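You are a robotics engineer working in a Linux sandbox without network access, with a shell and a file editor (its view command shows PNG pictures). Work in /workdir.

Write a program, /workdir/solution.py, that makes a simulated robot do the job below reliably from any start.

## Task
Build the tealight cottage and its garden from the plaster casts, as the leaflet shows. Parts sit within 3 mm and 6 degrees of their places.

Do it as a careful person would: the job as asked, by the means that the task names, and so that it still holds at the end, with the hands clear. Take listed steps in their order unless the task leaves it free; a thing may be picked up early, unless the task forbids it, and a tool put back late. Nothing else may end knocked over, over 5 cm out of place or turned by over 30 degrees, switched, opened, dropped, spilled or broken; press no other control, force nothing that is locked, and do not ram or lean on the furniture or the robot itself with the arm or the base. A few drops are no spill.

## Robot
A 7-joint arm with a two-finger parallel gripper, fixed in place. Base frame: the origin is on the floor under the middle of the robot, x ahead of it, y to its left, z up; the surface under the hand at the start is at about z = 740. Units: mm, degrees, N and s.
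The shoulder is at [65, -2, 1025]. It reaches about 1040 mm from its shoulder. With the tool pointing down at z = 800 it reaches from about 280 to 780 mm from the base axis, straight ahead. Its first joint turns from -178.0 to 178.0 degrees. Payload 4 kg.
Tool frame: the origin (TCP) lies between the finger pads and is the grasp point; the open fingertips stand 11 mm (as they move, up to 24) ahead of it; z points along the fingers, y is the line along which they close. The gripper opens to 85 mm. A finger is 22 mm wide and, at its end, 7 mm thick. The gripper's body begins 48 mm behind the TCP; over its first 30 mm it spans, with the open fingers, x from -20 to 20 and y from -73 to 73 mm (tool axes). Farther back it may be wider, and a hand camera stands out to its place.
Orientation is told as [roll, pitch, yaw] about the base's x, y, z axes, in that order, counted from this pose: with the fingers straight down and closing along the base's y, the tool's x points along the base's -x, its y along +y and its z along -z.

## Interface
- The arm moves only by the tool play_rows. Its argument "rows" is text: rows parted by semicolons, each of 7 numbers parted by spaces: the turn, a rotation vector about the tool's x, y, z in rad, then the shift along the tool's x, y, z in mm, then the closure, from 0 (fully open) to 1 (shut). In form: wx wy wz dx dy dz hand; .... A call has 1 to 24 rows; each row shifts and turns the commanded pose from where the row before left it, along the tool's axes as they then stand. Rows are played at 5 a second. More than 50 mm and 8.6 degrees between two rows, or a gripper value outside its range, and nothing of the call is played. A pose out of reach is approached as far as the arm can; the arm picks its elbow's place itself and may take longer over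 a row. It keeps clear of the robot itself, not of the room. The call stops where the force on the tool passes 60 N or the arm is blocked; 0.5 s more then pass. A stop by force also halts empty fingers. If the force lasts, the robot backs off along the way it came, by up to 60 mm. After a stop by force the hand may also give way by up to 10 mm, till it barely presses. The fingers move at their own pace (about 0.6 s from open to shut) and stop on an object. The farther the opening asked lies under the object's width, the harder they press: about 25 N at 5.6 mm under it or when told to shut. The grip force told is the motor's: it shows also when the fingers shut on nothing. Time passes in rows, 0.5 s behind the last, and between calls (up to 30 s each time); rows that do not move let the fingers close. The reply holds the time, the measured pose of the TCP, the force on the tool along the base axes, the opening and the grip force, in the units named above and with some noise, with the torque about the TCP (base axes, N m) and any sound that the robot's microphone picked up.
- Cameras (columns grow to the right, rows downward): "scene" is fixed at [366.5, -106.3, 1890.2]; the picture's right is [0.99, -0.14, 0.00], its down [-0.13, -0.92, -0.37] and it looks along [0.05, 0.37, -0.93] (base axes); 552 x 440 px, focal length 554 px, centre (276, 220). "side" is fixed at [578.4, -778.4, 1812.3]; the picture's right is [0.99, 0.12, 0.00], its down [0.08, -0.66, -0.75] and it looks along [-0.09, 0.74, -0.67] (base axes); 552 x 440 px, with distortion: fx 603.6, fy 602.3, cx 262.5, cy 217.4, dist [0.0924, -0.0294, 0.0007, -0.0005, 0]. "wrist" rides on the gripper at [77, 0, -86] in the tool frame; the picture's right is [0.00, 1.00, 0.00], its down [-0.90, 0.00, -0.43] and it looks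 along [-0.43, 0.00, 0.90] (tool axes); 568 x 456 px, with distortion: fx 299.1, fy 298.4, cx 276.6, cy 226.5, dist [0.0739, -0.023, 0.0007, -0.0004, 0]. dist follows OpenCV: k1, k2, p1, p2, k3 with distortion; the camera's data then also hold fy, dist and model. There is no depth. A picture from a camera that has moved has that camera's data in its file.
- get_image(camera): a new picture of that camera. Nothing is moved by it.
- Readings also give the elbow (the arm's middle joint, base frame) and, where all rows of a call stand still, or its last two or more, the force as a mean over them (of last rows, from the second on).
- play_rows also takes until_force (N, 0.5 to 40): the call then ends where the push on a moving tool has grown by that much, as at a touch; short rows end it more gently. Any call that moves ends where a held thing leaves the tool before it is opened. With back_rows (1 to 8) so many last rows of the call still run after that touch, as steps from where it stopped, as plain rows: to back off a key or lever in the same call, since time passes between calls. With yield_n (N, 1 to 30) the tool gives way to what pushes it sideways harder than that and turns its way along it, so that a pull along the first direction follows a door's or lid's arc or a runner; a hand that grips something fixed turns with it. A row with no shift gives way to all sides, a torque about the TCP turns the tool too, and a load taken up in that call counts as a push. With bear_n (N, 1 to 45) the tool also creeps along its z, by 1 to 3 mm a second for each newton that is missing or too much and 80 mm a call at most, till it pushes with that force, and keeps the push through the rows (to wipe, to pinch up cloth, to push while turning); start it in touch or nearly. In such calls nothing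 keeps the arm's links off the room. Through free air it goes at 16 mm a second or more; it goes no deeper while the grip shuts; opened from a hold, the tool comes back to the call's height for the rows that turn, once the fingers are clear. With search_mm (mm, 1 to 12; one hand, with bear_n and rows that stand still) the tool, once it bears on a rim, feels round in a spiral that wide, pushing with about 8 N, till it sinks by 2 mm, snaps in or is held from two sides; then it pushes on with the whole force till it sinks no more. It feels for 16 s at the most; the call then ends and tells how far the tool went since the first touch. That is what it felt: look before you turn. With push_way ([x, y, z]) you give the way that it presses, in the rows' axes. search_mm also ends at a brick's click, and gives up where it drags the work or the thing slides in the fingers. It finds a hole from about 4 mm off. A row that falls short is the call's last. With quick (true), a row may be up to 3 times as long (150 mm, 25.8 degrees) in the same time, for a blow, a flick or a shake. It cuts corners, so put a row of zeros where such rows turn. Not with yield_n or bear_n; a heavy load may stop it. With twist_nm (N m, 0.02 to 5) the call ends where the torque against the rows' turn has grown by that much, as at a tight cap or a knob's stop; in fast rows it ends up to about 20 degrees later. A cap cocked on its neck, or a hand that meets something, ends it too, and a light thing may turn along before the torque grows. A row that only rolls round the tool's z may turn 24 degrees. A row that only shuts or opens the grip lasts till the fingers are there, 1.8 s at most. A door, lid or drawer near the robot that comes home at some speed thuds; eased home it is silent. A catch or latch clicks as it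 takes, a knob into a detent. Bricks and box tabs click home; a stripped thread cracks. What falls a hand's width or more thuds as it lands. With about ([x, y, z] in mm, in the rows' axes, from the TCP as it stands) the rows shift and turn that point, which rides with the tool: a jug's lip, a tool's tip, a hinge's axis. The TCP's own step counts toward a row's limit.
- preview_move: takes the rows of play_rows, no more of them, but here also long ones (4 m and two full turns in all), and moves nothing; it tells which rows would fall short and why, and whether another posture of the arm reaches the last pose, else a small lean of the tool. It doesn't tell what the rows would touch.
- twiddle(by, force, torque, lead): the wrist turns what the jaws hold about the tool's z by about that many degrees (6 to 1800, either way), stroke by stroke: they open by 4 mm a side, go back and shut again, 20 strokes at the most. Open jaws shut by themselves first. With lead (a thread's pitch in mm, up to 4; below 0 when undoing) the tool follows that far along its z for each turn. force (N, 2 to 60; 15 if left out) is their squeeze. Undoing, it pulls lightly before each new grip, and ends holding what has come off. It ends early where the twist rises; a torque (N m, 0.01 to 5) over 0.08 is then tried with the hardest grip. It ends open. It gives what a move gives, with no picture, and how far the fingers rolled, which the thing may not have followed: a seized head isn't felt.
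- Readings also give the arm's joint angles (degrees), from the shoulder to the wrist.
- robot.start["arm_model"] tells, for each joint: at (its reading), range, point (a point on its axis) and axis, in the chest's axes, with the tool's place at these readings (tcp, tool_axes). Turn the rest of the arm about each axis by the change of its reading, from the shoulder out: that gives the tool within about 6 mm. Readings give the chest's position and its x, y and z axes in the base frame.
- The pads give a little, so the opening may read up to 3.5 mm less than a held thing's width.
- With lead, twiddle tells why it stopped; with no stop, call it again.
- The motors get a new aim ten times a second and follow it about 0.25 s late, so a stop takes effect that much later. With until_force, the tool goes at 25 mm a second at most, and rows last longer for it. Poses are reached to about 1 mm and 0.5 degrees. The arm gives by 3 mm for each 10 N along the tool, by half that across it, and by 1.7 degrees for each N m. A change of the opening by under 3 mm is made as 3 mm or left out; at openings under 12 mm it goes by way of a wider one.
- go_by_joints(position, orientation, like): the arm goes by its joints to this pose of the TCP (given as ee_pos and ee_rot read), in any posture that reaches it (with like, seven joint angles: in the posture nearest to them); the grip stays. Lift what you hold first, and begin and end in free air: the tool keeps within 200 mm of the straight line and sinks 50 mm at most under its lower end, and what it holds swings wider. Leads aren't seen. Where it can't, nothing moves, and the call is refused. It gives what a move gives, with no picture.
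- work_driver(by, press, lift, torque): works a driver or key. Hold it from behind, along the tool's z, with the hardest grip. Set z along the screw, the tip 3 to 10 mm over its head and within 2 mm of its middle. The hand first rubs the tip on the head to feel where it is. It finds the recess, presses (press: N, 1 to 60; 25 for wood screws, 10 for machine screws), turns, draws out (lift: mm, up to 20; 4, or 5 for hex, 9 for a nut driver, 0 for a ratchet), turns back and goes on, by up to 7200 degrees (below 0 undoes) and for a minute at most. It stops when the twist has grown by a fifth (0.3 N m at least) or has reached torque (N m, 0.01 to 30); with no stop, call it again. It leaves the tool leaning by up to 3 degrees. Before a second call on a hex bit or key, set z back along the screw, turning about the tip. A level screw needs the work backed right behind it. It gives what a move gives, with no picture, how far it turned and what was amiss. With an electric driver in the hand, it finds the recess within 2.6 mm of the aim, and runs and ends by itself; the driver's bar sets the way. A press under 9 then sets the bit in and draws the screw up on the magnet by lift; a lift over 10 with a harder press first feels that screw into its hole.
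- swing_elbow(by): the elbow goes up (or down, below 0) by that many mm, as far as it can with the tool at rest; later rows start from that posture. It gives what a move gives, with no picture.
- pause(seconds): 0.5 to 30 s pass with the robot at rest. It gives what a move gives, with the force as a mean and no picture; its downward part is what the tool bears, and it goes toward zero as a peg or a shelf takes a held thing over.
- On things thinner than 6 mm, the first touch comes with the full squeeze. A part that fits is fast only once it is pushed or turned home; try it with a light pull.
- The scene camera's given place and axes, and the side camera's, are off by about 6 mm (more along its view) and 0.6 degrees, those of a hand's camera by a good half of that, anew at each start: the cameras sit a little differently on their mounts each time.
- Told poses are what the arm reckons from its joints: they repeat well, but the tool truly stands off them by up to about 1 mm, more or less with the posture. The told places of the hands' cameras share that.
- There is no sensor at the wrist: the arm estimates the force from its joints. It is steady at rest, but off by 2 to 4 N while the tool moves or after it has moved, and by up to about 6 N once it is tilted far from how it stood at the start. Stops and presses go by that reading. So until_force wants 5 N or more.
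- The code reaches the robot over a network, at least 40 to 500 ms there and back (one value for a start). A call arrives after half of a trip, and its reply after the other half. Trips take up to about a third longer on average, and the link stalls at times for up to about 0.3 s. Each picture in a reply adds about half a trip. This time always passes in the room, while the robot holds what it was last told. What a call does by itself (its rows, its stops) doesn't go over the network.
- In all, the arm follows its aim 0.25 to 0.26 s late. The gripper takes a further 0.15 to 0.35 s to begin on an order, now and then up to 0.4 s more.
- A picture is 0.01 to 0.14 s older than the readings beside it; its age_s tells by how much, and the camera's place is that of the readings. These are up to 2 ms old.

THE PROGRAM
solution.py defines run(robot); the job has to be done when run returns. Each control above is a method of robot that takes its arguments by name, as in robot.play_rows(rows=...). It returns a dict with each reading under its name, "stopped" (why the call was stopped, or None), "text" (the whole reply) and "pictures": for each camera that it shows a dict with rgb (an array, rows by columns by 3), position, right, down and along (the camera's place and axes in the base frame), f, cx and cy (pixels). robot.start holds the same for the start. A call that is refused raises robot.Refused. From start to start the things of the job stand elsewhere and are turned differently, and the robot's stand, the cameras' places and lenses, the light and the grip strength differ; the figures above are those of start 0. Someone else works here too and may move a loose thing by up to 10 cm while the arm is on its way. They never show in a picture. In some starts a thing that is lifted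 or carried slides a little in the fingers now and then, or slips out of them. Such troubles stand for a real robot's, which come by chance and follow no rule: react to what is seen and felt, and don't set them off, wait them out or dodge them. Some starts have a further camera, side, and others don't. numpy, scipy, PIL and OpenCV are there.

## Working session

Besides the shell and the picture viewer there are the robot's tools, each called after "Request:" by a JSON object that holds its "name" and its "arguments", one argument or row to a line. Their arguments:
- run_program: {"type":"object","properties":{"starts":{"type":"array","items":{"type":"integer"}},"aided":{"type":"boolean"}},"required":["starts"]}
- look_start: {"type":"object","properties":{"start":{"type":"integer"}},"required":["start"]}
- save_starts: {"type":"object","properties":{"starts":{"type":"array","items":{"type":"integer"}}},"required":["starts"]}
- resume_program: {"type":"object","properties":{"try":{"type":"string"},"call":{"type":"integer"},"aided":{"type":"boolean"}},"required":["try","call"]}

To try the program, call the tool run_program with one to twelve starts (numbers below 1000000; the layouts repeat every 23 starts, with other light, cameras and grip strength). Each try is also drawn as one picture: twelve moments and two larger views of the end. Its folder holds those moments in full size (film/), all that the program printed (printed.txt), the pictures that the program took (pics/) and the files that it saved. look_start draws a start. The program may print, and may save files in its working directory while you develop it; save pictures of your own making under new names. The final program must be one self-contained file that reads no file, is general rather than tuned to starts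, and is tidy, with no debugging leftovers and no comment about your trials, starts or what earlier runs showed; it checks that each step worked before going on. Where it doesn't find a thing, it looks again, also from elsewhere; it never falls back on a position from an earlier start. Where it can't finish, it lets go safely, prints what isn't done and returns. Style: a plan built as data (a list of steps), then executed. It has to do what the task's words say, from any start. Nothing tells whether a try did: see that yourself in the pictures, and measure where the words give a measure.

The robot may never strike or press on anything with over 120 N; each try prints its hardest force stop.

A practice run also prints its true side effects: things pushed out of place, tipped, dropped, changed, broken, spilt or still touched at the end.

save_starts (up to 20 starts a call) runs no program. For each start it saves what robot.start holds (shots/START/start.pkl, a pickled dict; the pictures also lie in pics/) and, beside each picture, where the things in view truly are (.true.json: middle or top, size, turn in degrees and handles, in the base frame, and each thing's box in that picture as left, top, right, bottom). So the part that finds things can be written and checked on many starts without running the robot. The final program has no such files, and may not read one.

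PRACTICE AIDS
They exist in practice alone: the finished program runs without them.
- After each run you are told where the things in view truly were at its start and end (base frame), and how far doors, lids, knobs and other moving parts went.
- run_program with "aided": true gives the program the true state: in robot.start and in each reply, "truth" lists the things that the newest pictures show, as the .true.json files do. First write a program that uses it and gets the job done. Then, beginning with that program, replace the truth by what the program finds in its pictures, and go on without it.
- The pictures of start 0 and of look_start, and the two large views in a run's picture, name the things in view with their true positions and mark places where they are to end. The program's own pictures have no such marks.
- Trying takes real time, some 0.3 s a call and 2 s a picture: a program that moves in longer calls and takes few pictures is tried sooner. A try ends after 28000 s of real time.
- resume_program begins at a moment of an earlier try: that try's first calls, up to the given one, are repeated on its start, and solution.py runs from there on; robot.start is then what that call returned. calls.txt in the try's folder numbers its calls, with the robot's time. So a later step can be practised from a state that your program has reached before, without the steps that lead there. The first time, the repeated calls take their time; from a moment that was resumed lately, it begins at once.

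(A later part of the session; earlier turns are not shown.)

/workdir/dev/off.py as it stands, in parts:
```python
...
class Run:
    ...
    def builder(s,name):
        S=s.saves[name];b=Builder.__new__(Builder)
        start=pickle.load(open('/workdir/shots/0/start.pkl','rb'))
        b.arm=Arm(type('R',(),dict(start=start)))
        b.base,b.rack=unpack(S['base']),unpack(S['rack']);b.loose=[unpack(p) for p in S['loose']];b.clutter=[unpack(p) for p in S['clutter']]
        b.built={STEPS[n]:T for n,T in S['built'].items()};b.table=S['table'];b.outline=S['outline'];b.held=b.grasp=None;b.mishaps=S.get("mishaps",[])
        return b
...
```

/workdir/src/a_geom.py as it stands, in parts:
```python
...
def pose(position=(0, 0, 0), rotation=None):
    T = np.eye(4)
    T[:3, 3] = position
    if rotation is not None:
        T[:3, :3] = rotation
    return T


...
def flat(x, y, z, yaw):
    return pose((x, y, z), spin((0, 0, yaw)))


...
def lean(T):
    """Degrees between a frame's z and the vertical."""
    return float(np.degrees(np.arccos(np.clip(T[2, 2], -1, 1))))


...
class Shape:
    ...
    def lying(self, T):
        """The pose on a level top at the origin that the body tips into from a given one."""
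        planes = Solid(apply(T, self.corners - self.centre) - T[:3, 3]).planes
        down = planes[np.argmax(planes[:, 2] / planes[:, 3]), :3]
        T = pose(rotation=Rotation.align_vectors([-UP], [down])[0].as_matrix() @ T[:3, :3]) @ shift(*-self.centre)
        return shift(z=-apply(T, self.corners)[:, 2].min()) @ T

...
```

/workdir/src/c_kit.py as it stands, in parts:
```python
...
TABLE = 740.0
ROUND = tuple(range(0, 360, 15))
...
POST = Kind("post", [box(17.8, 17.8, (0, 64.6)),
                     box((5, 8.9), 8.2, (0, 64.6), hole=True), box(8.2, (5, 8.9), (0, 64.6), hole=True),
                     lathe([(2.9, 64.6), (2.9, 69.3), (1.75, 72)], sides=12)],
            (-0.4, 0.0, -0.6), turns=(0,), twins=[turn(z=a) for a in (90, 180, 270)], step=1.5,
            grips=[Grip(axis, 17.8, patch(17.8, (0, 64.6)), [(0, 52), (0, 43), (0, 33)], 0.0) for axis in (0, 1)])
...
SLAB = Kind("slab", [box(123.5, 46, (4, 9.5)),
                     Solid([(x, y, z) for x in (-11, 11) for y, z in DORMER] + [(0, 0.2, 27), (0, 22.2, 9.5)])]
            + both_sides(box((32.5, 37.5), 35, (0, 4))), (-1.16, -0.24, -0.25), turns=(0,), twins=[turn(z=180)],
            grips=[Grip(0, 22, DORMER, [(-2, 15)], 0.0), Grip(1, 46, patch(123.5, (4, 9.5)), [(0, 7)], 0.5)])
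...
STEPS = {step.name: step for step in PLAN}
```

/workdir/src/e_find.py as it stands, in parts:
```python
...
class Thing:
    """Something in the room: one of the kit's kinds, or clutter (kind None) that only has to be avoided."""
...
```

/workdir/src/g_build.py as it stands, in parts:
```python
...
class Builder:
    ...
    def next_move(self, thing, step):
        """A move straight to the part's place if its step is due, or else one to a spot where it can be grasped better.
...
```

```bash
cd /workdir && cat dev/fall.sh; ls dev; cat src/a_geom.py
```

```text
export OMP_NUM_THREADS=1 OPENBLAS_NUM_THREADS=1; cd /workdir; python3 dev/fall.py a x 0 1 2 3 4 > /tmp/a.txt 2>&1 & python3 dev/fall.py b 5 6 7 8 9 > /tmp/b.txt 2>&1; wait; cat /tmp/a.txt /tmp/b.txt | sed 's/array//g; s/  */ /g; s/[][()]//g' | cut -c1-${1:-110}; python3 -c "
import cv2,numpy as np;cv2.imwrite('/workdir/view/a.png',np.vstack([cv2.imread('/workdir/view/%s.png'%n) for n in 'ab']))"
build.py
cache_fallen_0_0.pkl
cache_fallen_0_1.pkl
cache_fallen_0_2.pkl
cache_fallen_0_3.pkl
cache_fallen_1_0.pkl
cache_fallen_1_1.pkl
cache_fallen_1_2.pkl
cache_fallen_1_3.pkl
cache_fallen_2_0.pkl
cache_fallen_2_1.pkl
cache_fallen_2_2.pkl
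cache_fallen_2_3.pkl
cache_fallen_3_0.pkl
cache_fallen_3_1.pkl
cache_fallen_3_2.pkl
cache_fallen_3_3.pkl
cache_fallen_4_0.pkl
cache_fallen_4_1.pkl
cache_fallen_4_2.pkl
cache_fallen_4_3.pkl
cache_fallen_5_0.pkl
cache_fallen_5_1.pkl
cache_fallen_5_2.pkl
cache_fallen_5_3.pkl
cache_fallen_6_0.pkl
cache_fallen_6_1.pkl
cache_fallen_6_2.pkl
cache_fallen_7_0.pkl
cache_fallen_7_1.pkl
cache_fallen_7_2.pkl
cache_fallen_7_3.pkl
cache_fallen_8_0.pkl
cache_fallen_8_1.pkl
cache_fallen_8_2.pkl
cache_fallen_9_0.pkl
cache_fallen_9_1.pkl
cache_fallen_9_2.pkl
cache_fallen_9_3.pkl
cache_fallen_x_0.pkl
cache_fallen_x_1.pkl
cal0.py
cal1.py
cal2.py
cal3.py
cl.py
clean_037.py
clean_before_stray.py
corr0.pkl
corr4.pkl
e1.py
e2.py
e3.py
e4.py
e5.py
ed.py
eps.py
ev.sh
fall.py
fall.sh
fplan.py
geo.py
good_027.py
good_034.py
hand0.py
last_debug.py
leaf.py
lg.py
lib.py
lint.py
mont.py
mv.py
off.py
posts.pkl
posts.py
posts2.py
posts3.py
q1.py
q2.py
q3.py
q4.py
q5.py
q6.py
rec.sh
rk.py
rk2.py
rk3.py
s1.py
s2.py
s3.py
s4.py
s5.py
s6.py
sh.py
show.py
slipouts.py
src_before_stray
t_debug.py
t_fine.py
t_fine2.py
t_survey.py
t_x.py
tr.sh
x1.py
x10.py
x11.py
x12.py
x13.py
x14.py
x15.py
x16.py
x2.py
x20.py
x3.py
x4.py
x5.py
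x6.py
x7.py
x8.py
x9.py
# ---------------------------------------------------------------- geometry

UP = np.array([0.0, 0.0, 1.0])
STILL = np.zeros(3)
TOOL_DOWN = np.diag([-1.0, 1.0, -1.0])


def unit(v):
    v = np.asarray(v, float)
    return v / np.maximum(np.linalg.norm(v, axis=-1, keepdims=True), 1e-12)


def wrap(angle, period=360.0):
    return (angle + period / 2) % period - period / 2


def pose(position=(0, 0, 0), rotation=None):
    T = np.eye(4)
    T[:3, 3] = position
    if rotation is not None:
        T[:3, :3] = rotation
    return T


def spin(vector):
    """The rotation matrix of a rotation vector in degrees."""
    return cv2.Rodrigues(np.radians(np.asarray(vector, float)))[0]


def shift(x=0.0, y=0.0, z=0.0):
    return pose((x, y, z))


def turn(x=0.0, y=0.0, z=0.0):
    return pose(rotation=spin((x, y, z)))


def flat(x, y, z, yaw):
    return pose((x, y, z), spin((0, 0, yaw)))


def about(point, vector):
    """The motion that turns about a point."""
    return shift(*point) @ turn(*vector) @ shift(*-np.asarray(point))


def inv(T):
    return pose(-T[:3, :3].T @ T[:3, 3], T[:3, :3].T)


def apply(T, points):
    return np.asarray(points, float) @ T[:3, :3].T + T[:3, 3]


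def nudge(d):
    """The small motion of six numbers: a shift in mm, then a rotation vector in degrees."""
    return pose(d[:3], spin(d[3:6]))


def offset(A, B):
    """The six numbers d with B = A @ nudge(d)."""
    D = inv(A) @ B
    return np.r_[D[:3, 3], Rotation.from_matrix(D[:3, :3]).as_rotvec(degrees=True)]


def heading(v):
    return float(np.degrees(np.arctan2(v[1], v[0])))


def lean(T):
    """Degrees between a frame's z and the vertical."""
    return float(np.degrees(np.arccos(np.clip(T[2, 2], -1, 1))))


class Solid:
    """The convex hull of some points: material, or with hole=True a cavity inside one other solid."""

    def __init__(self, points, hole=False):
        self.points, self.hole = np.asarray(points, float), hole
        self.hull = ConvexHull(self.points)
        equations = self.hull.equations
        self.planes = equations[np.unique(np.round(equations, 3) + 0.0, axis=0, return_index=True)[1]]

    def moved(self, T):
        return Solid(apply(T, self.points), self.hole)

    def edges(self):
        """Yields each edge's ends and the normals of the two faces that meet there."""
        hull = self.hull
        for i, corners in enumerate(hull.simplices):
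            for k, j in enumerate(hull.neighbors[i]):
                n1, n2 = hull.equations[i, :3], hull.equations[j, :3]
                if j > i and n1 @ n2 < 0.9999:
                    a, b = sorted(np.delete(corners, k))
                    yield self.points[a], self.points[b], n1, n2

    @cached_property
    def ways(self):
        """The directions of its long edges."""
        ways = [unit(b - a) for a, b, _, _ in self.edges() if np.linalg.norm(b - a) > 12]
        kept = [UP]
        for way in ways:
            if np.abs(np.array(kept) @ way).max() < 0.97:
                kept.append(way)
        return np.array(kept)

    def depth(self, points):
        """How far points lie inside; below zero outside."""
        return -(points @ self.planes[:, :3].T + self.planes[:, 3]).max(axis=-1)

    def chord(self, eye, points):
        """The share of each line from the eye to a point that runs through the solid."""
        start = self.planes[:, :3] @ eye + self.planes[:, 3]
        rate = (points - eye) @ self.planes[:, :3].T
        rate[np.abs(rate) < 1e-9] = 1e-9
        t = -start / rate
        enter = np.where(rate < 0, t, 0).max(axis=1).clip(0, 1)
        leave = np.where(rate > 0, t, 1).min(axis=1).clip(0, 1)
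        return np.maximum(leave - enter, 0)


def span(v):
    return (-v / 2, v / 2) if np.isscalar(v) else v


def box(x, y, z, **kind):
    """Each argument is a range, or a width about zero."""
    return Solid([(a, b, c) for a in span(x) for b in span(y) for c in span(z)], **kind)


def lathe(profile, x=0.0, y=0.0, sides=24, **kind):
    """A convex body of revolution from (radius, height) pairs."""
    angles = (np.arange(sides) + 0.5) * 2 * np.pi / sides
    grow = 2 / (1 + np.cos(np.pi / sides))
    return Solid([(x + grow * r * np.cos(a), y + grow * r * np.sin(a), z) for r, z in profile for a in angles], **kind)


def prism(outline, x, **kind):
    """A convex outline in y and z, drawn out along x."""
    return Solid([(a, b, c) for a in span(x) for b, c in outline], **kind)


class Shape:
    """A body made of solids, with points along all of its creases and outlines.

    Of a `matt` body, little but the outer outline shows in a picture.
    """

    def __init__(self, solids, step=2.0, matt=False):
        self.solids, self.matt = solids, matt
        self.material = [s for s in solids if not s.hole]
        self.corners = np.vstack([s.points for s in self.material])
        self.centre = (self.corners.min(0) + self.corners.max(0)) / 2
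        self.radius = np.linalg.norm(self.corners - self.centre, axis=1).max()
        self.step = step

    def lying(self, T):
        """The pose on a level top at the origin that the body tips into from a given one."""
        planes = Solid(apply(T, self.corners - self.centre) - T[:3, 3]).planes
        down = planes[np.argmax(planes[:, 2] / planes[:, 3]), :3]
        T = pose(rotation=Rotation.align_vectors([-UP], [down])[0].as_matrix() @ T[:3, :3]) @ shift(*-self.centre)
        return shift(z=-apply(T, self.corners)[:, 2].min()) @ T

    def inside(self, points):
        return sum((s.depth(points) > 0) * (-1 if s.hole else 1) for s in self.solids) > 0

    @cached_property
    def marks(self):
        """Edge points, their tangents, the normals beside them, and whether they are creases."""
        rows = []
        for solid in self.solids:
            for a, b, n1, n2 in solid.edges():
                length = np.linalg.norm(b - a)
                count = max(1, int(length / self.step))
                if length > 0.3:
                    rows += [np.r_[a + (b - a) * (i + 0.5) / count, (b - a) / length, n1, n2] for i in range(count)]
        rows = np.array(rows)
        points, tangents, n1, n2 = np.split(rows, 4, axis=1)
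        angles = (np.arange(24) + 0.5) * np.pi / 12
        ring = np.cos(angles)[:, None, None] * n1 + np.sin(angles)[:, None, None] * np.cross(tangents, n1)
        filled = self.inside(points + 0.1 * ring).sum(axis=0)
        crease = (n1 * n2).sum(1) < np.cos(np.radians(24))
        keep = (filled > 0) & (filled < 24) & ((filled != 12) | ~crease)
        keep[np.setdiff1d(np.arange(len(rows)), np.unique(np.round(points, 2) + 0.0, axis=0, return_index=True)[1])] = False
        return points[keep], tangents[keep], n1[keep], n2[keep], crease[keep]

    def hides(self, eye, points):
        """Which points the body hides from the eye (all in its own frame)."""
        reach = np.linalg.norm(points - eye, axis=1)
        along = np.clip((points - eye) @ (self.centre - eye) / reach ** 2, 0, 1)
        near = np.linalg.norm(eye + along[:, None] * (points - eye) - self.centre, axis=1) < self.radius + 1
        hidden = np.zeros(len(points), bool)
        if near.any():
            through = sum(s.chord(eye, points[near]) * (-1 if s.hole else 1) for s in self.solids)
            hidden[near] = through * reach[near] > 0.2
        return hidden

    def seen_from(self, eye):
        """The edge points and tangents that show from an eye in the body's frame."""
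        points, tangents, n1, n2, crease = self.marks
        sight = eye - points
        shown = crease | ((n1 * sight).sum(1) * (n2 * sight).sum(1) < 0)
        points, tangents = points[shown], tangents[shown]
        free = ~self.hides(eye, points)
        return points[free], tangents[free]
```

```bash
cd /workdir && cat src/e_stray.py; cat dev/build.py; cat dev/t_debug.py
```

```text
# ---------------------------------------------------------------- finding parts that have fallen

SEARCH_REACH = 130.0
DICE = np.random.default_rng(0)


def silhouette(view, hulls):
    """The pixels that some convex sets of points cover; what reaches behind the camera is cut off."""
    mask = np.zeros(view.rgb.shape[:2], np.uint8)
    for hull in hulls:
        local = apply(inv(view.T), hull)
        if local[:, 2].min() < 30 < local[:, 2].max():
            local = np.linspace(local[:, None], local[None], 30).reshape(-1, 3)
        if local[:, 2].max() > 30:
            paint(mask, [view.pixels(local[local[:, 2] >= 30])], 1)
    return mask > 0


def strangeness(view, kind, known, table, outline):
    """Per pixel: 1 where something unknown has the colour of a kind, below 0 where the table, the base or the
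    rack seems to lie bare, and 0 where it can't be told."""
    tint = tints(view.rgb) - table
    hidden = grown(~silhouette(view, [np.c_[outline[:, 0], np.full(len(outline), TABLE)]]), 8)
    marks = 1.0 * ((((tint - kind.tint) / TINT_SPREAD)[..., :2] ** 2).sum(-1) < 4)
    for thing in known:
        covered = silhouette(view, [apply(thing.T, solid.points) for solid in thing.shape.material])
        if thing.kind in (BASE, RACK) and covered.any():
            odd = tint - np.median(tint[covered], axis=0)
            marks[without_specks(covered & (odd[..., 0] > -0.07) & (np.abs(odd[..., 1]) < 0.1) & (odd[..., 2] < 0.3), 200)] = -0.3
            hidden |= grown(covered, 2) & grown(~covered, 2)
        else:
            hidden |= grown(covered, 2)
    marks[without_specks(is_table(tint), 200)] = -1
    marks[hidden] = np.minimum(marks[hidden], 0) / 3
    return cv2.GaussianBlur((marks * ~hand_mask(view)).astype(np.float32), (0, 0), 1.5)


@lru_cache(maxsize=None)
def skin(shape):
    """Points spread evenly over a shape's surface (about its centre), with their normals scaled to their areas."""
    triangles = np.vstack([s.points[s.hull.simplices] for s in shape.material])
    normals = np.vstack([s.hull.equations[:, :3] for s in shape.material])
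    areas = np.linalg.norm(np.cross(triangles[:, 1] - triangles[:, 0], triangles[:, 2] - triangles[:, 0]), axis=1) / 2
    picks = DICE.choice(len(areas), 4000, p=areas / areas.sum())
    points, normals = np.einsum("nk,nkd->nd", DICE.dirichlet([1, 1, 1], 4000), triangles[picks]), normals[picks]
    outer = ~np.any([s.depth(points + 0.1 * normals) > 0 for s in shape.material], axis=0)
    keys = np.c_[np.floor(points / np.sqrt(areas.sum() / 110)), np.round(normals)][outer]
    labels = np.unique(keys + 0.0, axis=0, return_inverse=True)[1].ravel()
    groups = labels == np.arange(labels.max() + 1)[:, None]
    return groups @ points[outer] / groups.sum(1)[:, None] - shape.centre, groups @ normals[outer] * areas.sum() / 4000


def cover(shape, centres, rotations, views, marks):
    """For many poses of a shape: the sum of the marks in its outlines and the outlines' area, in mm²."""
    points, normals = (a @ rotations.transpose(0, 2, 1) for a in skin(shape))
    points = points + centres[:, None]
    total = area = 0.0
    for view, mark in zip(views, marks):
        pixels = view.project(points)
        shown = np.abs((normals * unit(view.eye - centres)[:, None]).sum(-1)) / 2
        total = total + (shown * view.sample(mark, pixels) * view.within(pixels)).sum(1)
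        area = area + shown.sum(1)
    return total - 0.1 * area * np.maximum(TABLE - 1 - points[..., 2].min(1), 0), area


def edge_distances(view, mark):
    """How far each pixel lies from an edge of the marked area: a picture for each direction, one below the other."""
    near = grown(mark > 0.4, 4)
    return np.vstack([cv2.distanceTransform((~(near & (ridge > 0.25))).astype(np.uint8), cv2.DIST_L2, 3)
                      for ridge in np.split(view.ridges, DIRECTIONS)]).clip(0, 100)


def contour(shape, centres, rotations, views, distances, reach):
    """For many poses of a shape: how well its edges lie on those of the pictures, from 0 to 1."""
    points, tangents, n1, n2, crease = shape.marks
    some = np.linspace(0, len(points) - 1, min(len(points), int(240 - 160 * crease.mean()))).astype(int)
    points, tangents, n1, n2 = (a[some] @ rotations.transpose(0, 2, 1) for a in (points - shape.centre, tangents, n1, n2))
    points, met, shown = points + centres[:, None], 0.0, 1e-6
    for view, distance in zip(views, distances):
        a, b = ((n * (view.eye - centres)[:, None]).sum(-1) > 0 for n in (n1, n2))
        poses, picks = np.nonzero((a != b) | a & crease[some] & (not shape.matt))
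        pixels = view.project(points[poses, picks])
        way = view.project(points[poses, picks] + tangents[poses, picks]) - pixels
        weights = np.linalg.norm(way, axis=1) * view.within(pixels)
        x, y = np.clip(pixels + 0.5, 0, view.size - 1).astype(int).T
        layer = np.round(np.arctan2(-way[:, 0], way[:, 1]) / np.pi * DIRECTIONS).astype(int) % DIRECTIONS
        met = met + np.bincount(poses, weights / (1 + (distance[y + layer * view.size[1], x] / reach) ** 2), len(centres))
        shown = shown + np.bincount(poses, weights, len(centres))
    return met / shown


def likely_poses(shape, place, views, marks):
    """Poses about a place that fill the marks and meet their edges, found by a swarm of random climbs."""
    def merit(centres, rotations, reach):
        total, area = cover(shape, centres, rotations, views, marks)
        return total / (area + usual_area) + contour(shape, centres, rotations, views, distances, reach)

    usual_area = len(views) * np.linalg.norm(skin(shape)[1], axis=1).sum() / 4
    distances = [edge_distances(view, mark) for view, mark in zip(views, marks)]
    steps = np.arange(-SEARCH_REACH, SEARCH_REACH, 4)
    cells = np.stack(np.meshgrid(place[0] + steps, place[1] + steps, TABLE + np.arange(3, 145, 4)), axis=-1)
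    cells = cells.reshape(len(steps), -1, 3)
    shown = np.array([view.sample(mark, view.project(cells)) * view.within(view.project(cells))
                      for view, mark in zip(views, marks)])
    cells = cells[(shown.sum(0) > 1.2) & (shown.min(0) > -0.7)]
    if not len(cells):
        return []
    centres = cells[DICE.integers(len(cells), size=3000)]
    rotations = Rotation.from_quat(DICE.normal(size=(3000, 4))).as_matrix()
    for count, rounds, stride, reach in ((3000, 2, 0.4, 8), (1000, 10, 0.25, 6), (350, 25, 0.14, 4), (100, 40, 0.06, 2.5)):
        merits = merit(centres, rotations, reach)
        best = np.argsort(-merits)[:count]
        centres, rotations, merits = centres[best], rotations[best], merits[best]
        for _ in range(rounds):
            moves = DICE.normal(size=(count, 6)) * DICE.uniform(0, stride, (count, 1))
            trial = centres + moves[:, :3] * shape.radius * 0.6, Rotation.from_rotvec(moves[:, 3:]).as_matrix() @ rotations
            new = merit(*trial, reach)
            better = new > merits
            centres[better], rotations[better], merits[better] = trial[0][better], trial[1][better], new[better]
    poses = []
    for k in np.argsort(-merits):
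        T = pose(centres[k], rotations[k]) @ shift(*-shape.centre)
        if all(cKDTree(apply(other, shape.corners)).query(apply(T, shape.corners))[0].max() > 3.5 for other in poses):
            poses.append(T)
    return poses[:12]


def settled(shape, T, known):
    """A pose, brought to rest on the table, the base or the rack where it nearly does so."""
    normals = Solid(shape.corners).planes[:, :3] @ T[:3, :3].T
    down = normals[normals[:, 2].argmin()]
    if down[2] < -np.cos(max(np.radians(2.5), 1.5 / shape.radius)):
        T = about(apply(T, shape.centre), np.degrees(np.cross(UP, down))) @ T
    tops = [thing.top for thing in known if thing.kind in (BASE, RACK) and thing.underlies(apply(T, shape.centre))]
    gap = min(apply(T, shape.corners)[:, 2].min() - np.r_[TABLE, tops], key=abs)
    return shift(z=-gap * (abs(gap) < 1.7)) @ T


def right_way_round(thing, views, others):
    """Settles what a part's outline leaves open. A wall's shutters tell which wall it is and where its top is."""
    def turned(angle):
        return thing.T @ about(thing.shape.centre, (0, angle, 0))

    if thing.kind.turns is ROUND:
        return Thing(thing.kind, thing.T @ turn(z=heading(thing.T[2])))
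    if thing.kind is RIDGE and lean(thing.T) > 90:
        return Thing(RIDGE, turned(180))
    if thing.kind is SIDE_WALL:
        readings = [Thing(SIDE_WALL, turned(angle)) for angle in (0, 90, 180, 270)]
    elif thing.kind.shutters:
        readings = [Thing(kind, turned(angle)) for kind in (DOOR_WALL, WINDOW_WALL) for angle in (0, 180)]
    else:
        return thing
    trace("blue", [round(paintwork(wall, wall.kind.shutters, views, others)[:, 0].mean(), 2) for wall in readings])
    return max(readings, key=lambda wall: paintwork(wall, wall.kind.shutters, views, others)[:, 0].mean())


def find_fallen(kind, place, views, known, table, outline):
    """Searches close pictures of a place for a part in any pose. Returns it, or None."""
    marks = [strangeness(view, kind, known, table, outline) for view in views]
    others, fits = [thing.body for thing in known if thing.kind], []
    for T in likely_poses(kind.shape, place, views, marks):
        fit = locate(kind, T, views, [4, 4, 4, 8, 8, 8], others, (7, 5, 3, 2, 2))
        total, area = cover(kind.shape, apply(fit.T, [kind.shape.centre]), fit.T[None, :3, :3], views, marks)
        trace("fallen", kind.name, round(fit.support, 2), round(fit.evidence), (total / area).round(2), apply(fit.T, kind.shape.centre).round(1), fit.T[2, :3].round(2))
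        if total[0] > 0.1 * area[0] and fit.support > 0.55:
            fits.append(fit)
    if not fits:
        return None
    best = locate(kind, settled(kind.shape, surest(fits).T, known), views, [2, 2, 0, 0, 0, 3], others, (4, 2.5, 2))
    trace("found", kind.name, round(best.support, 2), apply(best.T, kind.shape.centre).round(1), best.T[2, :3].round(2), show=(views[-1], kind.shape, best.T, others))
    return right_way_round(Thing(kind, best.T), views, others)
# build.py [debug|file] [stop=STEP] [from=RUN:NAME[:survey]]
import glob,sys,pickle,base64
fs=sorted(glob.glob('/workdir/src/*.py'))
txt='\n\n'.join(open(f).read().rstrip()+'\n' for f in fs)
opt=dict(a.split('=') for a in sys.argv[2:])
res=None
if 'from' in opt:
    r,n,*m=opt['from'].split(':');d=glob.glob('/workdir/runs/%s*'%r)[0]
    S=pickle.load(open(d+'/saves.pkl','rb'))[n];S['mode']=m[0] if m else 'trouble' if n[0]=='T' else 'step'
    res=base64.b64encode(pickle.dumps(S)).decode();print(d.split('/')[-1],'call',S['calls'])
if len(sys.argv)>1: txt=txt.replace('.join(undone)','.join(undone[:2])')
if len(sys.argv)>1: txt+='\n\nRESUME=%r\nSTOP=%r\nOPT=%r\n'%(res,opt.get('stop'),{k:eval(v) for k,v in opt.items() if k.isupper()})+open('/workdir/dev/t_debug.py' if sys.argv[1]=='debug' else sys.argv[1]).read()
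if len(sys.argv)==1:
    import re
    txt=txt.replace('\n\ndef trace(*words, show=None):\n    pass\n','')
    txt=re.sub(r'^ *trace\(.*\n','',txt,flags=re.M);compile(txt,'solution.py','exec');assert 'trace' not in txt
open('/workdir/solution.py','w').write(txt)
PARTS = [TEALIGHT, POST, GABLE, RIDGE, SLAB, POT, FIR] + RACKED
_note=Arm.note
def _mynote(self,reply): _note(self,reply);self.force=np.array(reply["ft_force"])
Arm.note=_mynote
def _debug():
    import pickle,time,traceback,base64
    global trace,run
    np.set_printoptions(precision=2,suppress=True,linewidth=200,legacy='1.25')
    calls=[];log=[];lines=[];shows=[];state={'calls':0};saves={}
    KINDS={k.name:k for k in PARTS+[BASE,RACK]}
    look=Arm.look
    def mylook(self):
        v=look(self);v.index=len(log);log.append(('v',cv2.imencode('.png',v.rgb)[1],v.told,v.opening));return v
    Arm.look=mylook
    def pack(t): return t and (t.kind and t.kind.name,t.T,None if t.kind else t.shape.corners)
    def unpack(p): return p and (Thing(KINDS[p[0]],p[1]) if p[0] else Thing(None,p[1],Shape([Solid(p[2])])))
    def save(name):
        b=state['b']
        saves[name]=dict(calls=state['calls'],base=pack(b.base),rack=pack(b.rack),loose=[pack(t) for t in b.loose],clutter=[pack(t) for t in b.clutter],
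            built={s.name:T for s,T in b.built.items()},corr=b.arm.correction,bias=b.arm.bias,table=b.table,outline=b.outline,closure=b.arm.closure,strength=b.arm.strength,
            mishaps=list(b.mishaps),scene=state['scene'],hold=b.held and (pack(b.held.was),(b.held.grasp.tool,b.held.grasp.width,b.held.grasp.contact),b.held.first,b.held.taken_at,b.held.T),step=state.get('step'))
    init=Builder.__init__
    def myinit(self,robot):
        if RESUME:
            S=pickle.loads(base64.b64decode(RESUME));state['calls']=S['calls'];state['first']=S['step']
            robot.start['pictures']=dict(robot.start.get('pictures') or {},**S['scene'])
        state['scene']={k:dict(v) for k,v in robot.start['pictures'].items()}
        init(self,robot);state['b']=self
        if RESUME:
            self.base,self.rack=unpack(S['base']),unpack(S['rack']);self.loose=[unpack(p) for p in S['loose']];self.clutter=[unpack(p) for p in S['clutter']]
            self.built={STEPS[n]:T for n,T in S['built'].items()};self.arm.correction=S['corr'];self.table=S['table'];self.calibrated=True;self.arm.closure=S['closure']
            self.arm.bias=S['bias'];self.mishaps=S.get('mishaps') or [self.arm.pose[:3,3]]*(S['mode']=='trouble')
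            h=S.get('hold') or S.get('held') and ((S['held'][0],S['taken']@S['held'][1],None),S['grasp'][1:],S['held'][1],S['taken'],S['held'][1])
            if h: self.held=Held(unpack(h[0]),Grasp(KINDS[h[0][0]],*h[1]),h[2],h[3]);self.held.T=h[4]
            self.arm.strength=S.get('strength',25);self.arm.gauge_strength=lambda:None
            survey=self.survey
            def first(): 
                self.survey=survey
                if S['mode']=='trouble': self.free_hand();survey()
                if S['mode']=='survey': survey()
            self.survey=first
    Builder.__init__=myinit
    see=Builder.see_through
    def mysee(self,step):
        if step in self.built: return
        state['step']=step.name;save(step.name);lines.append('STEP %s @%d'%(step.name,state['calls']));see(self,step)
        if step.name==STOP: raise KeyboardInterrupt
    Builder.see_through=mysee
    def trace(*w,show=None):
        tag=''
        if w[0]=='STEP': return
        if w[0]=='TROUBLE':
            n='T%d'%sum(k[0]=='T' for k in saves);save(n);w=w+(n,'@%d'%state['calls'])
        if show:
            v,shape,T,others=show;tag='[%d/%d] '%(len(shows),v.index)
            shows.append((v.index,v.edges_of(shape,T,others)[1],str(w[0]),T))
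        lines.append(tag+' '.join(str(x) for x in w))
    class Counted:
        def __init__(self,robot): self.r=robot;self.start=dict(robot.start);self.Refused=robot.Refused
        def __getattr__(self,n):
            f=getattr(self.r,n)
            def g(**k):
                state['calls']+=1;r=f(**k);state['clock']=r.get('clock')
                t=r.get('text','');calls.append((n,k,{a:b for a,b in r.items() if a!='pictures'}))
                extra=[l for l in t.split('\n') if 'sound' in l or 'heard' in l or 'thud' in l]
                if extra: lines.append('SOUND @%d '%state['calls']+' '.join(extra))
                if r.get('stopped') and 'as much as was asked' not in r['stopped']: lines.append('STOP @%d '%state['calls']+r['stopped'])
                return r
            return g
    real=run
    def run(robot):
        t0=time.process_time()
        try: real(Counted(robot))
        except KeyboardInterrupt: pass
        except Exception:
            lines.append(traceback.format_exc());print('CRASH',lines[-1][-120:])
        b=state['b']
        print('built',len(b.built),'N',b.arm.strength,'presses',sum(l.startswith('pressed') for l in lines))
        open('trace.txt','w').write('\n'.join(lines)+'\ncpu %.0f\n'%(time.process_time()-t0))
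        pickle.dump((log,{k:v for k,v in state['scene']['wrist'].items() if k!='rgb'}),open('log.pkl','wb'))
        pickle.dump((shows,b.arm.correction),open('shows.pkl','wb'));pickle.dump(calls,open('calls.pkl','wb'));pickle.dump(saves,open('saves.pkl','wb'))
_debug()
if 'BIAS' in OPT:
    _sight=Builder.sight
    def _biased(self,step,turned):
        a=np.radians(137*PLAN.index(step));return shift(np.cos(a)*OPT['BIAS'],np.sin(a)*OPT['BIAS'],0)@_sight(self,step,turned)
    Builder.sight=_biased
if 'DROP' in OPT:
    import zlib
    _insert=Builder.insert;_D={}
    def _dropping(self,step,move):
        arm=self.arm
        if not _D:
            _D['rng']=np.random.default_rng(zlib.crc32(self.robot.start['pictures']['wrist']['rgb'].tobytes())+int(OPT.get('SEED',0)))
            p=np.array([{TEALIGHT:0.3,RIDGE:0.5,SLAB:0.4,POST:0.6}.get(s.kind,1) for s in PLAN]);p[:int(OPT.get('FIRST',0))]=0
            _D['steps']=set(_D['rng'].choice(20,int(OPT['DROP']),replace=False,p=p/p.sum()))
        rng=_D['rng'];n=PLAN.index(step)
        if n not in _D['steps']: return _insert(self,step,move)
        _D['steps'].remove(n);u=rng.uniform()
        if u<0.45:
            T=arm.within_reach(shift(*rng.normal(size=2)*8,rng.uniform(10,40))@about(arm.pose[:3,3],rng.normal(size=3)*12)@arm.pose)
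            arm.move(line(arm.pose,shift(z=25)@arm.pose,15)+line(shift(z=25)@arm.pose,shift(z=10)@T,15))
        else:
            way=(self.base.T@step.place)[:3,:3]@step.way
            path=route(arm,shift(*way*(step.depth+15))@move.target@inv(self.held.T),self.riders(),self.room(),0.6)
            arm.move(path[:max(1,int(len(path)*(rng.uniform(0.15,0.8) if u<0.85 else 1)))])
        trace('DROPPED',step.name,round(u,2),(arm.pose@self.held.T)[:3,3].round())
        arm.jaws(min(arm.opening+20,85))
        raise Trouble('dropped')
    Builder.insert=_dropping
```

```bash
cd /workdir && cat > dev/x21.py <<'E'
exec(open('/workdir/dev/off.py').read())
R=Run('038_start57')
names=sys.argv[1:] or ['tealight','front left post','window wall','left wall','left gable','ridge','back slab','left chimney pot','left fence','left fir']
rng=np.random.default_rng(1)
for name in names:
    b=R.builder(name);step=STEPS[name];kind=step.kind
    b.clutter=[]
    poses=[]
    for q in Rotation.random(300,random_state=1).as_matrix():
        T=pose(rotation=q)
        for _ in range(4): T=kind.shape.lying(T)
        key=np.abs(T[2,:3]) if kind.turns is not ROUND else np.array([0,0,0.]);key[2]=T[2,2]
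        if kind is SLAB or kind is POST: key[1]=T[2,1]*(kind is SLAB)
        if kind is POST: key[0]=0
        for p in poses:
            if np.linalg.norm(p[0]-key)<0.12: p[2]+=1;break
        else: poses.append([key,T,1])
    print(name)
    for key,T,n in sorted(poses,key=lambda p:-p[2]):
        if n<4: continue
        out=[]
        for yaw in (10,55,100):
            t=Thing(kind,flat(680,60,TABLE,yaw)@T);chain=[]
            for k in range(4):
                b.loose=[t];c,m,f=b.next_move(t,step)
                if not m: chain.append('--');break
                chain.append('%.1f%s'%(c,'D' if f else 'R%d'%lean(m.target)))
                if f: break
                t=Thing(kind,m.target)
            out.append('>'.join(chain))
        print('  ',key.round(2),n,' | '.join(out),flush=True)
E
export OMP_NUM_THREADS=1 OPENBLAS_NUM_THREADS=1; (time python3 dev/x21.py tealight 'front left post' 'window wall' 'left wall' 'left gable') > /tmp/a.txt 2>&1 & python3 dev/x21.py ridge 'back slab' 'left chimney pot' 'left fence' 'left fir' > /tmp/b.txt 2>&1; wait; cat /tmp/a.txt /tmp/b.txt
```

```text
tealight
   [ 0.    0.   -0.74] 253 -- | -- | --
   [0. 0. 1.] 47 1.9D | 1.9D | 1.9D
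front left post
   [0. 0. 0.] 296 4.7D | 5.5R90>4.7D | 5.4R90>4.9D
   [0. 0. 1.] 4 0.3D | 0.3D | 0.3D
window wall
   [ 0.  1. -0.] 271 12.7R90>11.9R90>4.4R0>0.4D | 14.1R90>6.6R0>0.4D | 10.9R90>3.8D
   [0. 0. 1.] 12 0.4D | 0.4D | 0.4D
   [ 1.  0. -0.] 9 3.9R90>3.7D | 3.9R0>0.4D | 4.6R0>0.4D
   [ 0.  0. -1.] 8 6.3R90>3.8D | 4.2R180>6.2R90>3.8D | 4.2R180>6.2R90>3.8D
left wall
   [ 0.  1. -0.] 265 8.9R0>0.7D | 10.1R0>0.7D | 11.2R90>4.7R0>0.7D
   [1. 0. 0.] 16 3.9R90>4.4R0>0.7D | 6.5R0>0.7D | 4.2R0>0.7D
   [0. 0. 1.] 11 0.7D | 0.7D | 0.7D
   [ 0.  0. -1.] 8 6.1R90>4.3R0>0.7D | 4.2R180>6.4R90>4.4R0>0.7D | 4.2R180>6.4R90>4.4R0>0.7D
left gable
   [1. 0. 0.] 262 7.2D | 10.1R90>7.4R0>0.3D | 10.0R90>7.3R0>0.3D
   [ 0.    0.69 -0.72] 23 -- | -- | --
   [0. 0. 1.] 15 0.3D | 0.3D | 0.3D

real	1m55.536s
user	1m46.786s
sys	0m3.670s
ridge
   [0. 1. 0.] 114 -- | -- | --
   [ 0.  0. -1.] 92 -- | -- | --
   [0. 0. 1.] 90 1.8D | 1.8D | 1.8D
   [1. 0. 0.] 4 3.9D | 7.7D | 6.3R89>4.5D
back slab
   [0. 0. 1.] 108 4.3R0>2.4D | 2.4D | 2.4D
   [ 0.   -0.61 -0.79] 79 -- | -- | --
   [ 0.   0.6 -0.8] 65 -- | -- | --
   [ 0.27  0.   -0.96] 48 -- | -- | --
left chimney pot
   [0.   0.   0.08] 243 3.6D | 5.4R0>0.3D | 6.8R0>0.3D
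   [ 0.  0. -1.] 35 -- | -- | --
   [0. 0. 1.] 22 0.3D | 0.3D | 0.3D
left fence
   [ 0.    1.   -0.02] 252 8.9R0>1.8D | 10.4R0>1.8D | 10.4R91>9.0R0>1.8D
   [0. 0. 1.] 21 1.8D | 1.8D | 1.8D
   [ 0.  0. -1.] 16 -- | -- | --
   [ 1.    0.   -0.03] 11 4.1R91>4.4D | 4.5D | 6.7R0>1.8D
left fir
   [ 0.    0.   -0.27] 293 5.3R0>0.9D | 7.4R0>0.9D | 5.1R105>5.6R0>0.9D
   [0. 0. 1.] 7 0.9D | 0.9D | 0.9D
```

```bash
cd /workdir && cat dev/ed.py && grep -n "class Thing" -A48 src/*.py | cut -d- -f3- | head -90
```

```text
import glob
def _f(f): return glob.glob('/workdir/src/'+f.replace('.py','')+'*.py')[0]
def sub(f,a,b):
    f=_f(f);s=open(f).read();assert s.count(a)==1,(f,s.count(a),a[:60]);open(f,'w').write(s.replace(a,b))
def cut(f,a,z,b):
    f=_f(f);s=open(f).read();i=s.index(a);j=s.index(z,i+1);open(f,'w').write(s[:i]+b+s[j:])
src/e_find.py:10:class Thing:
    """Something in the room: one of the kit's kinds, or clutter (kind None) that only has to be avoided."""

    def __init__(self, kind, T, shape=None):
        self.kind, self.T, self.shape = kind, T, shape or kind.shape

    @property
    def centre(self):
        return apply(self.T, self.shape.centre)

    @property
    def body(self):
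        return self.shape, self.T

    @property
    def top(self):
        return apply(self.T, self.shape.corners)[:, 2].max()

    @property
    def leeway(self):
        """The doubt in its height and lean: next to none, unless it is propped on other things."""
        propped = lean(self.T) > 1 and np.sort(apply(self.T, self.shape.corners)[:, 2])[2] > TABLE + 0.3
        return (1, 1.5, 1.5) if propped else (0.2, 0.1, 0.1)

    def underlies(self, point):
        """Whether a point lies over it, or nearly."""
        return (np.abs(apply(inv(self.T), point)[:2]) < self.shape.corners.max(0)[:2] + 10).all()


def tints(rgb):
    """Per pixel, on log scales: blue against red, green against both, and brightness."""
    r, g, b = np.log(cv2.GaussianBlur(rgb.astype(np.float32), (0, 0), 0.7) + 6).transpose(2, 0, 1)
    return np.dstack([b - r, g - (r + b) / 2, (r + g + b) / 3])


def table_tint(views):
    """The colour of the table top, which is the bluest large area in the pictures."""
    values = np.vstack([tints(view.rgb)[::4, ::4].reshape(-1, 3) for view in views])
    return np.median(values[values[:, 0] > np.percentile(values[:, 0], 92) - 0.12], axis=0)


def is_table(tint):
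    """For tints taken relative to the table's."""
    return np.hypot(np.minimum(tint[..., 0], tint[..., 0] / 2), 1.3 * tint[..., 1]) < 0.165


def without_specks(mask, least):
    _, labels, stats, _ = cv2.connectedComponentsWithStats(mask.astype(np.uint8), connectivity=4)
    return mask & (stats[:, cv2.CC_STAT_AREA] >= least)[labels]
```

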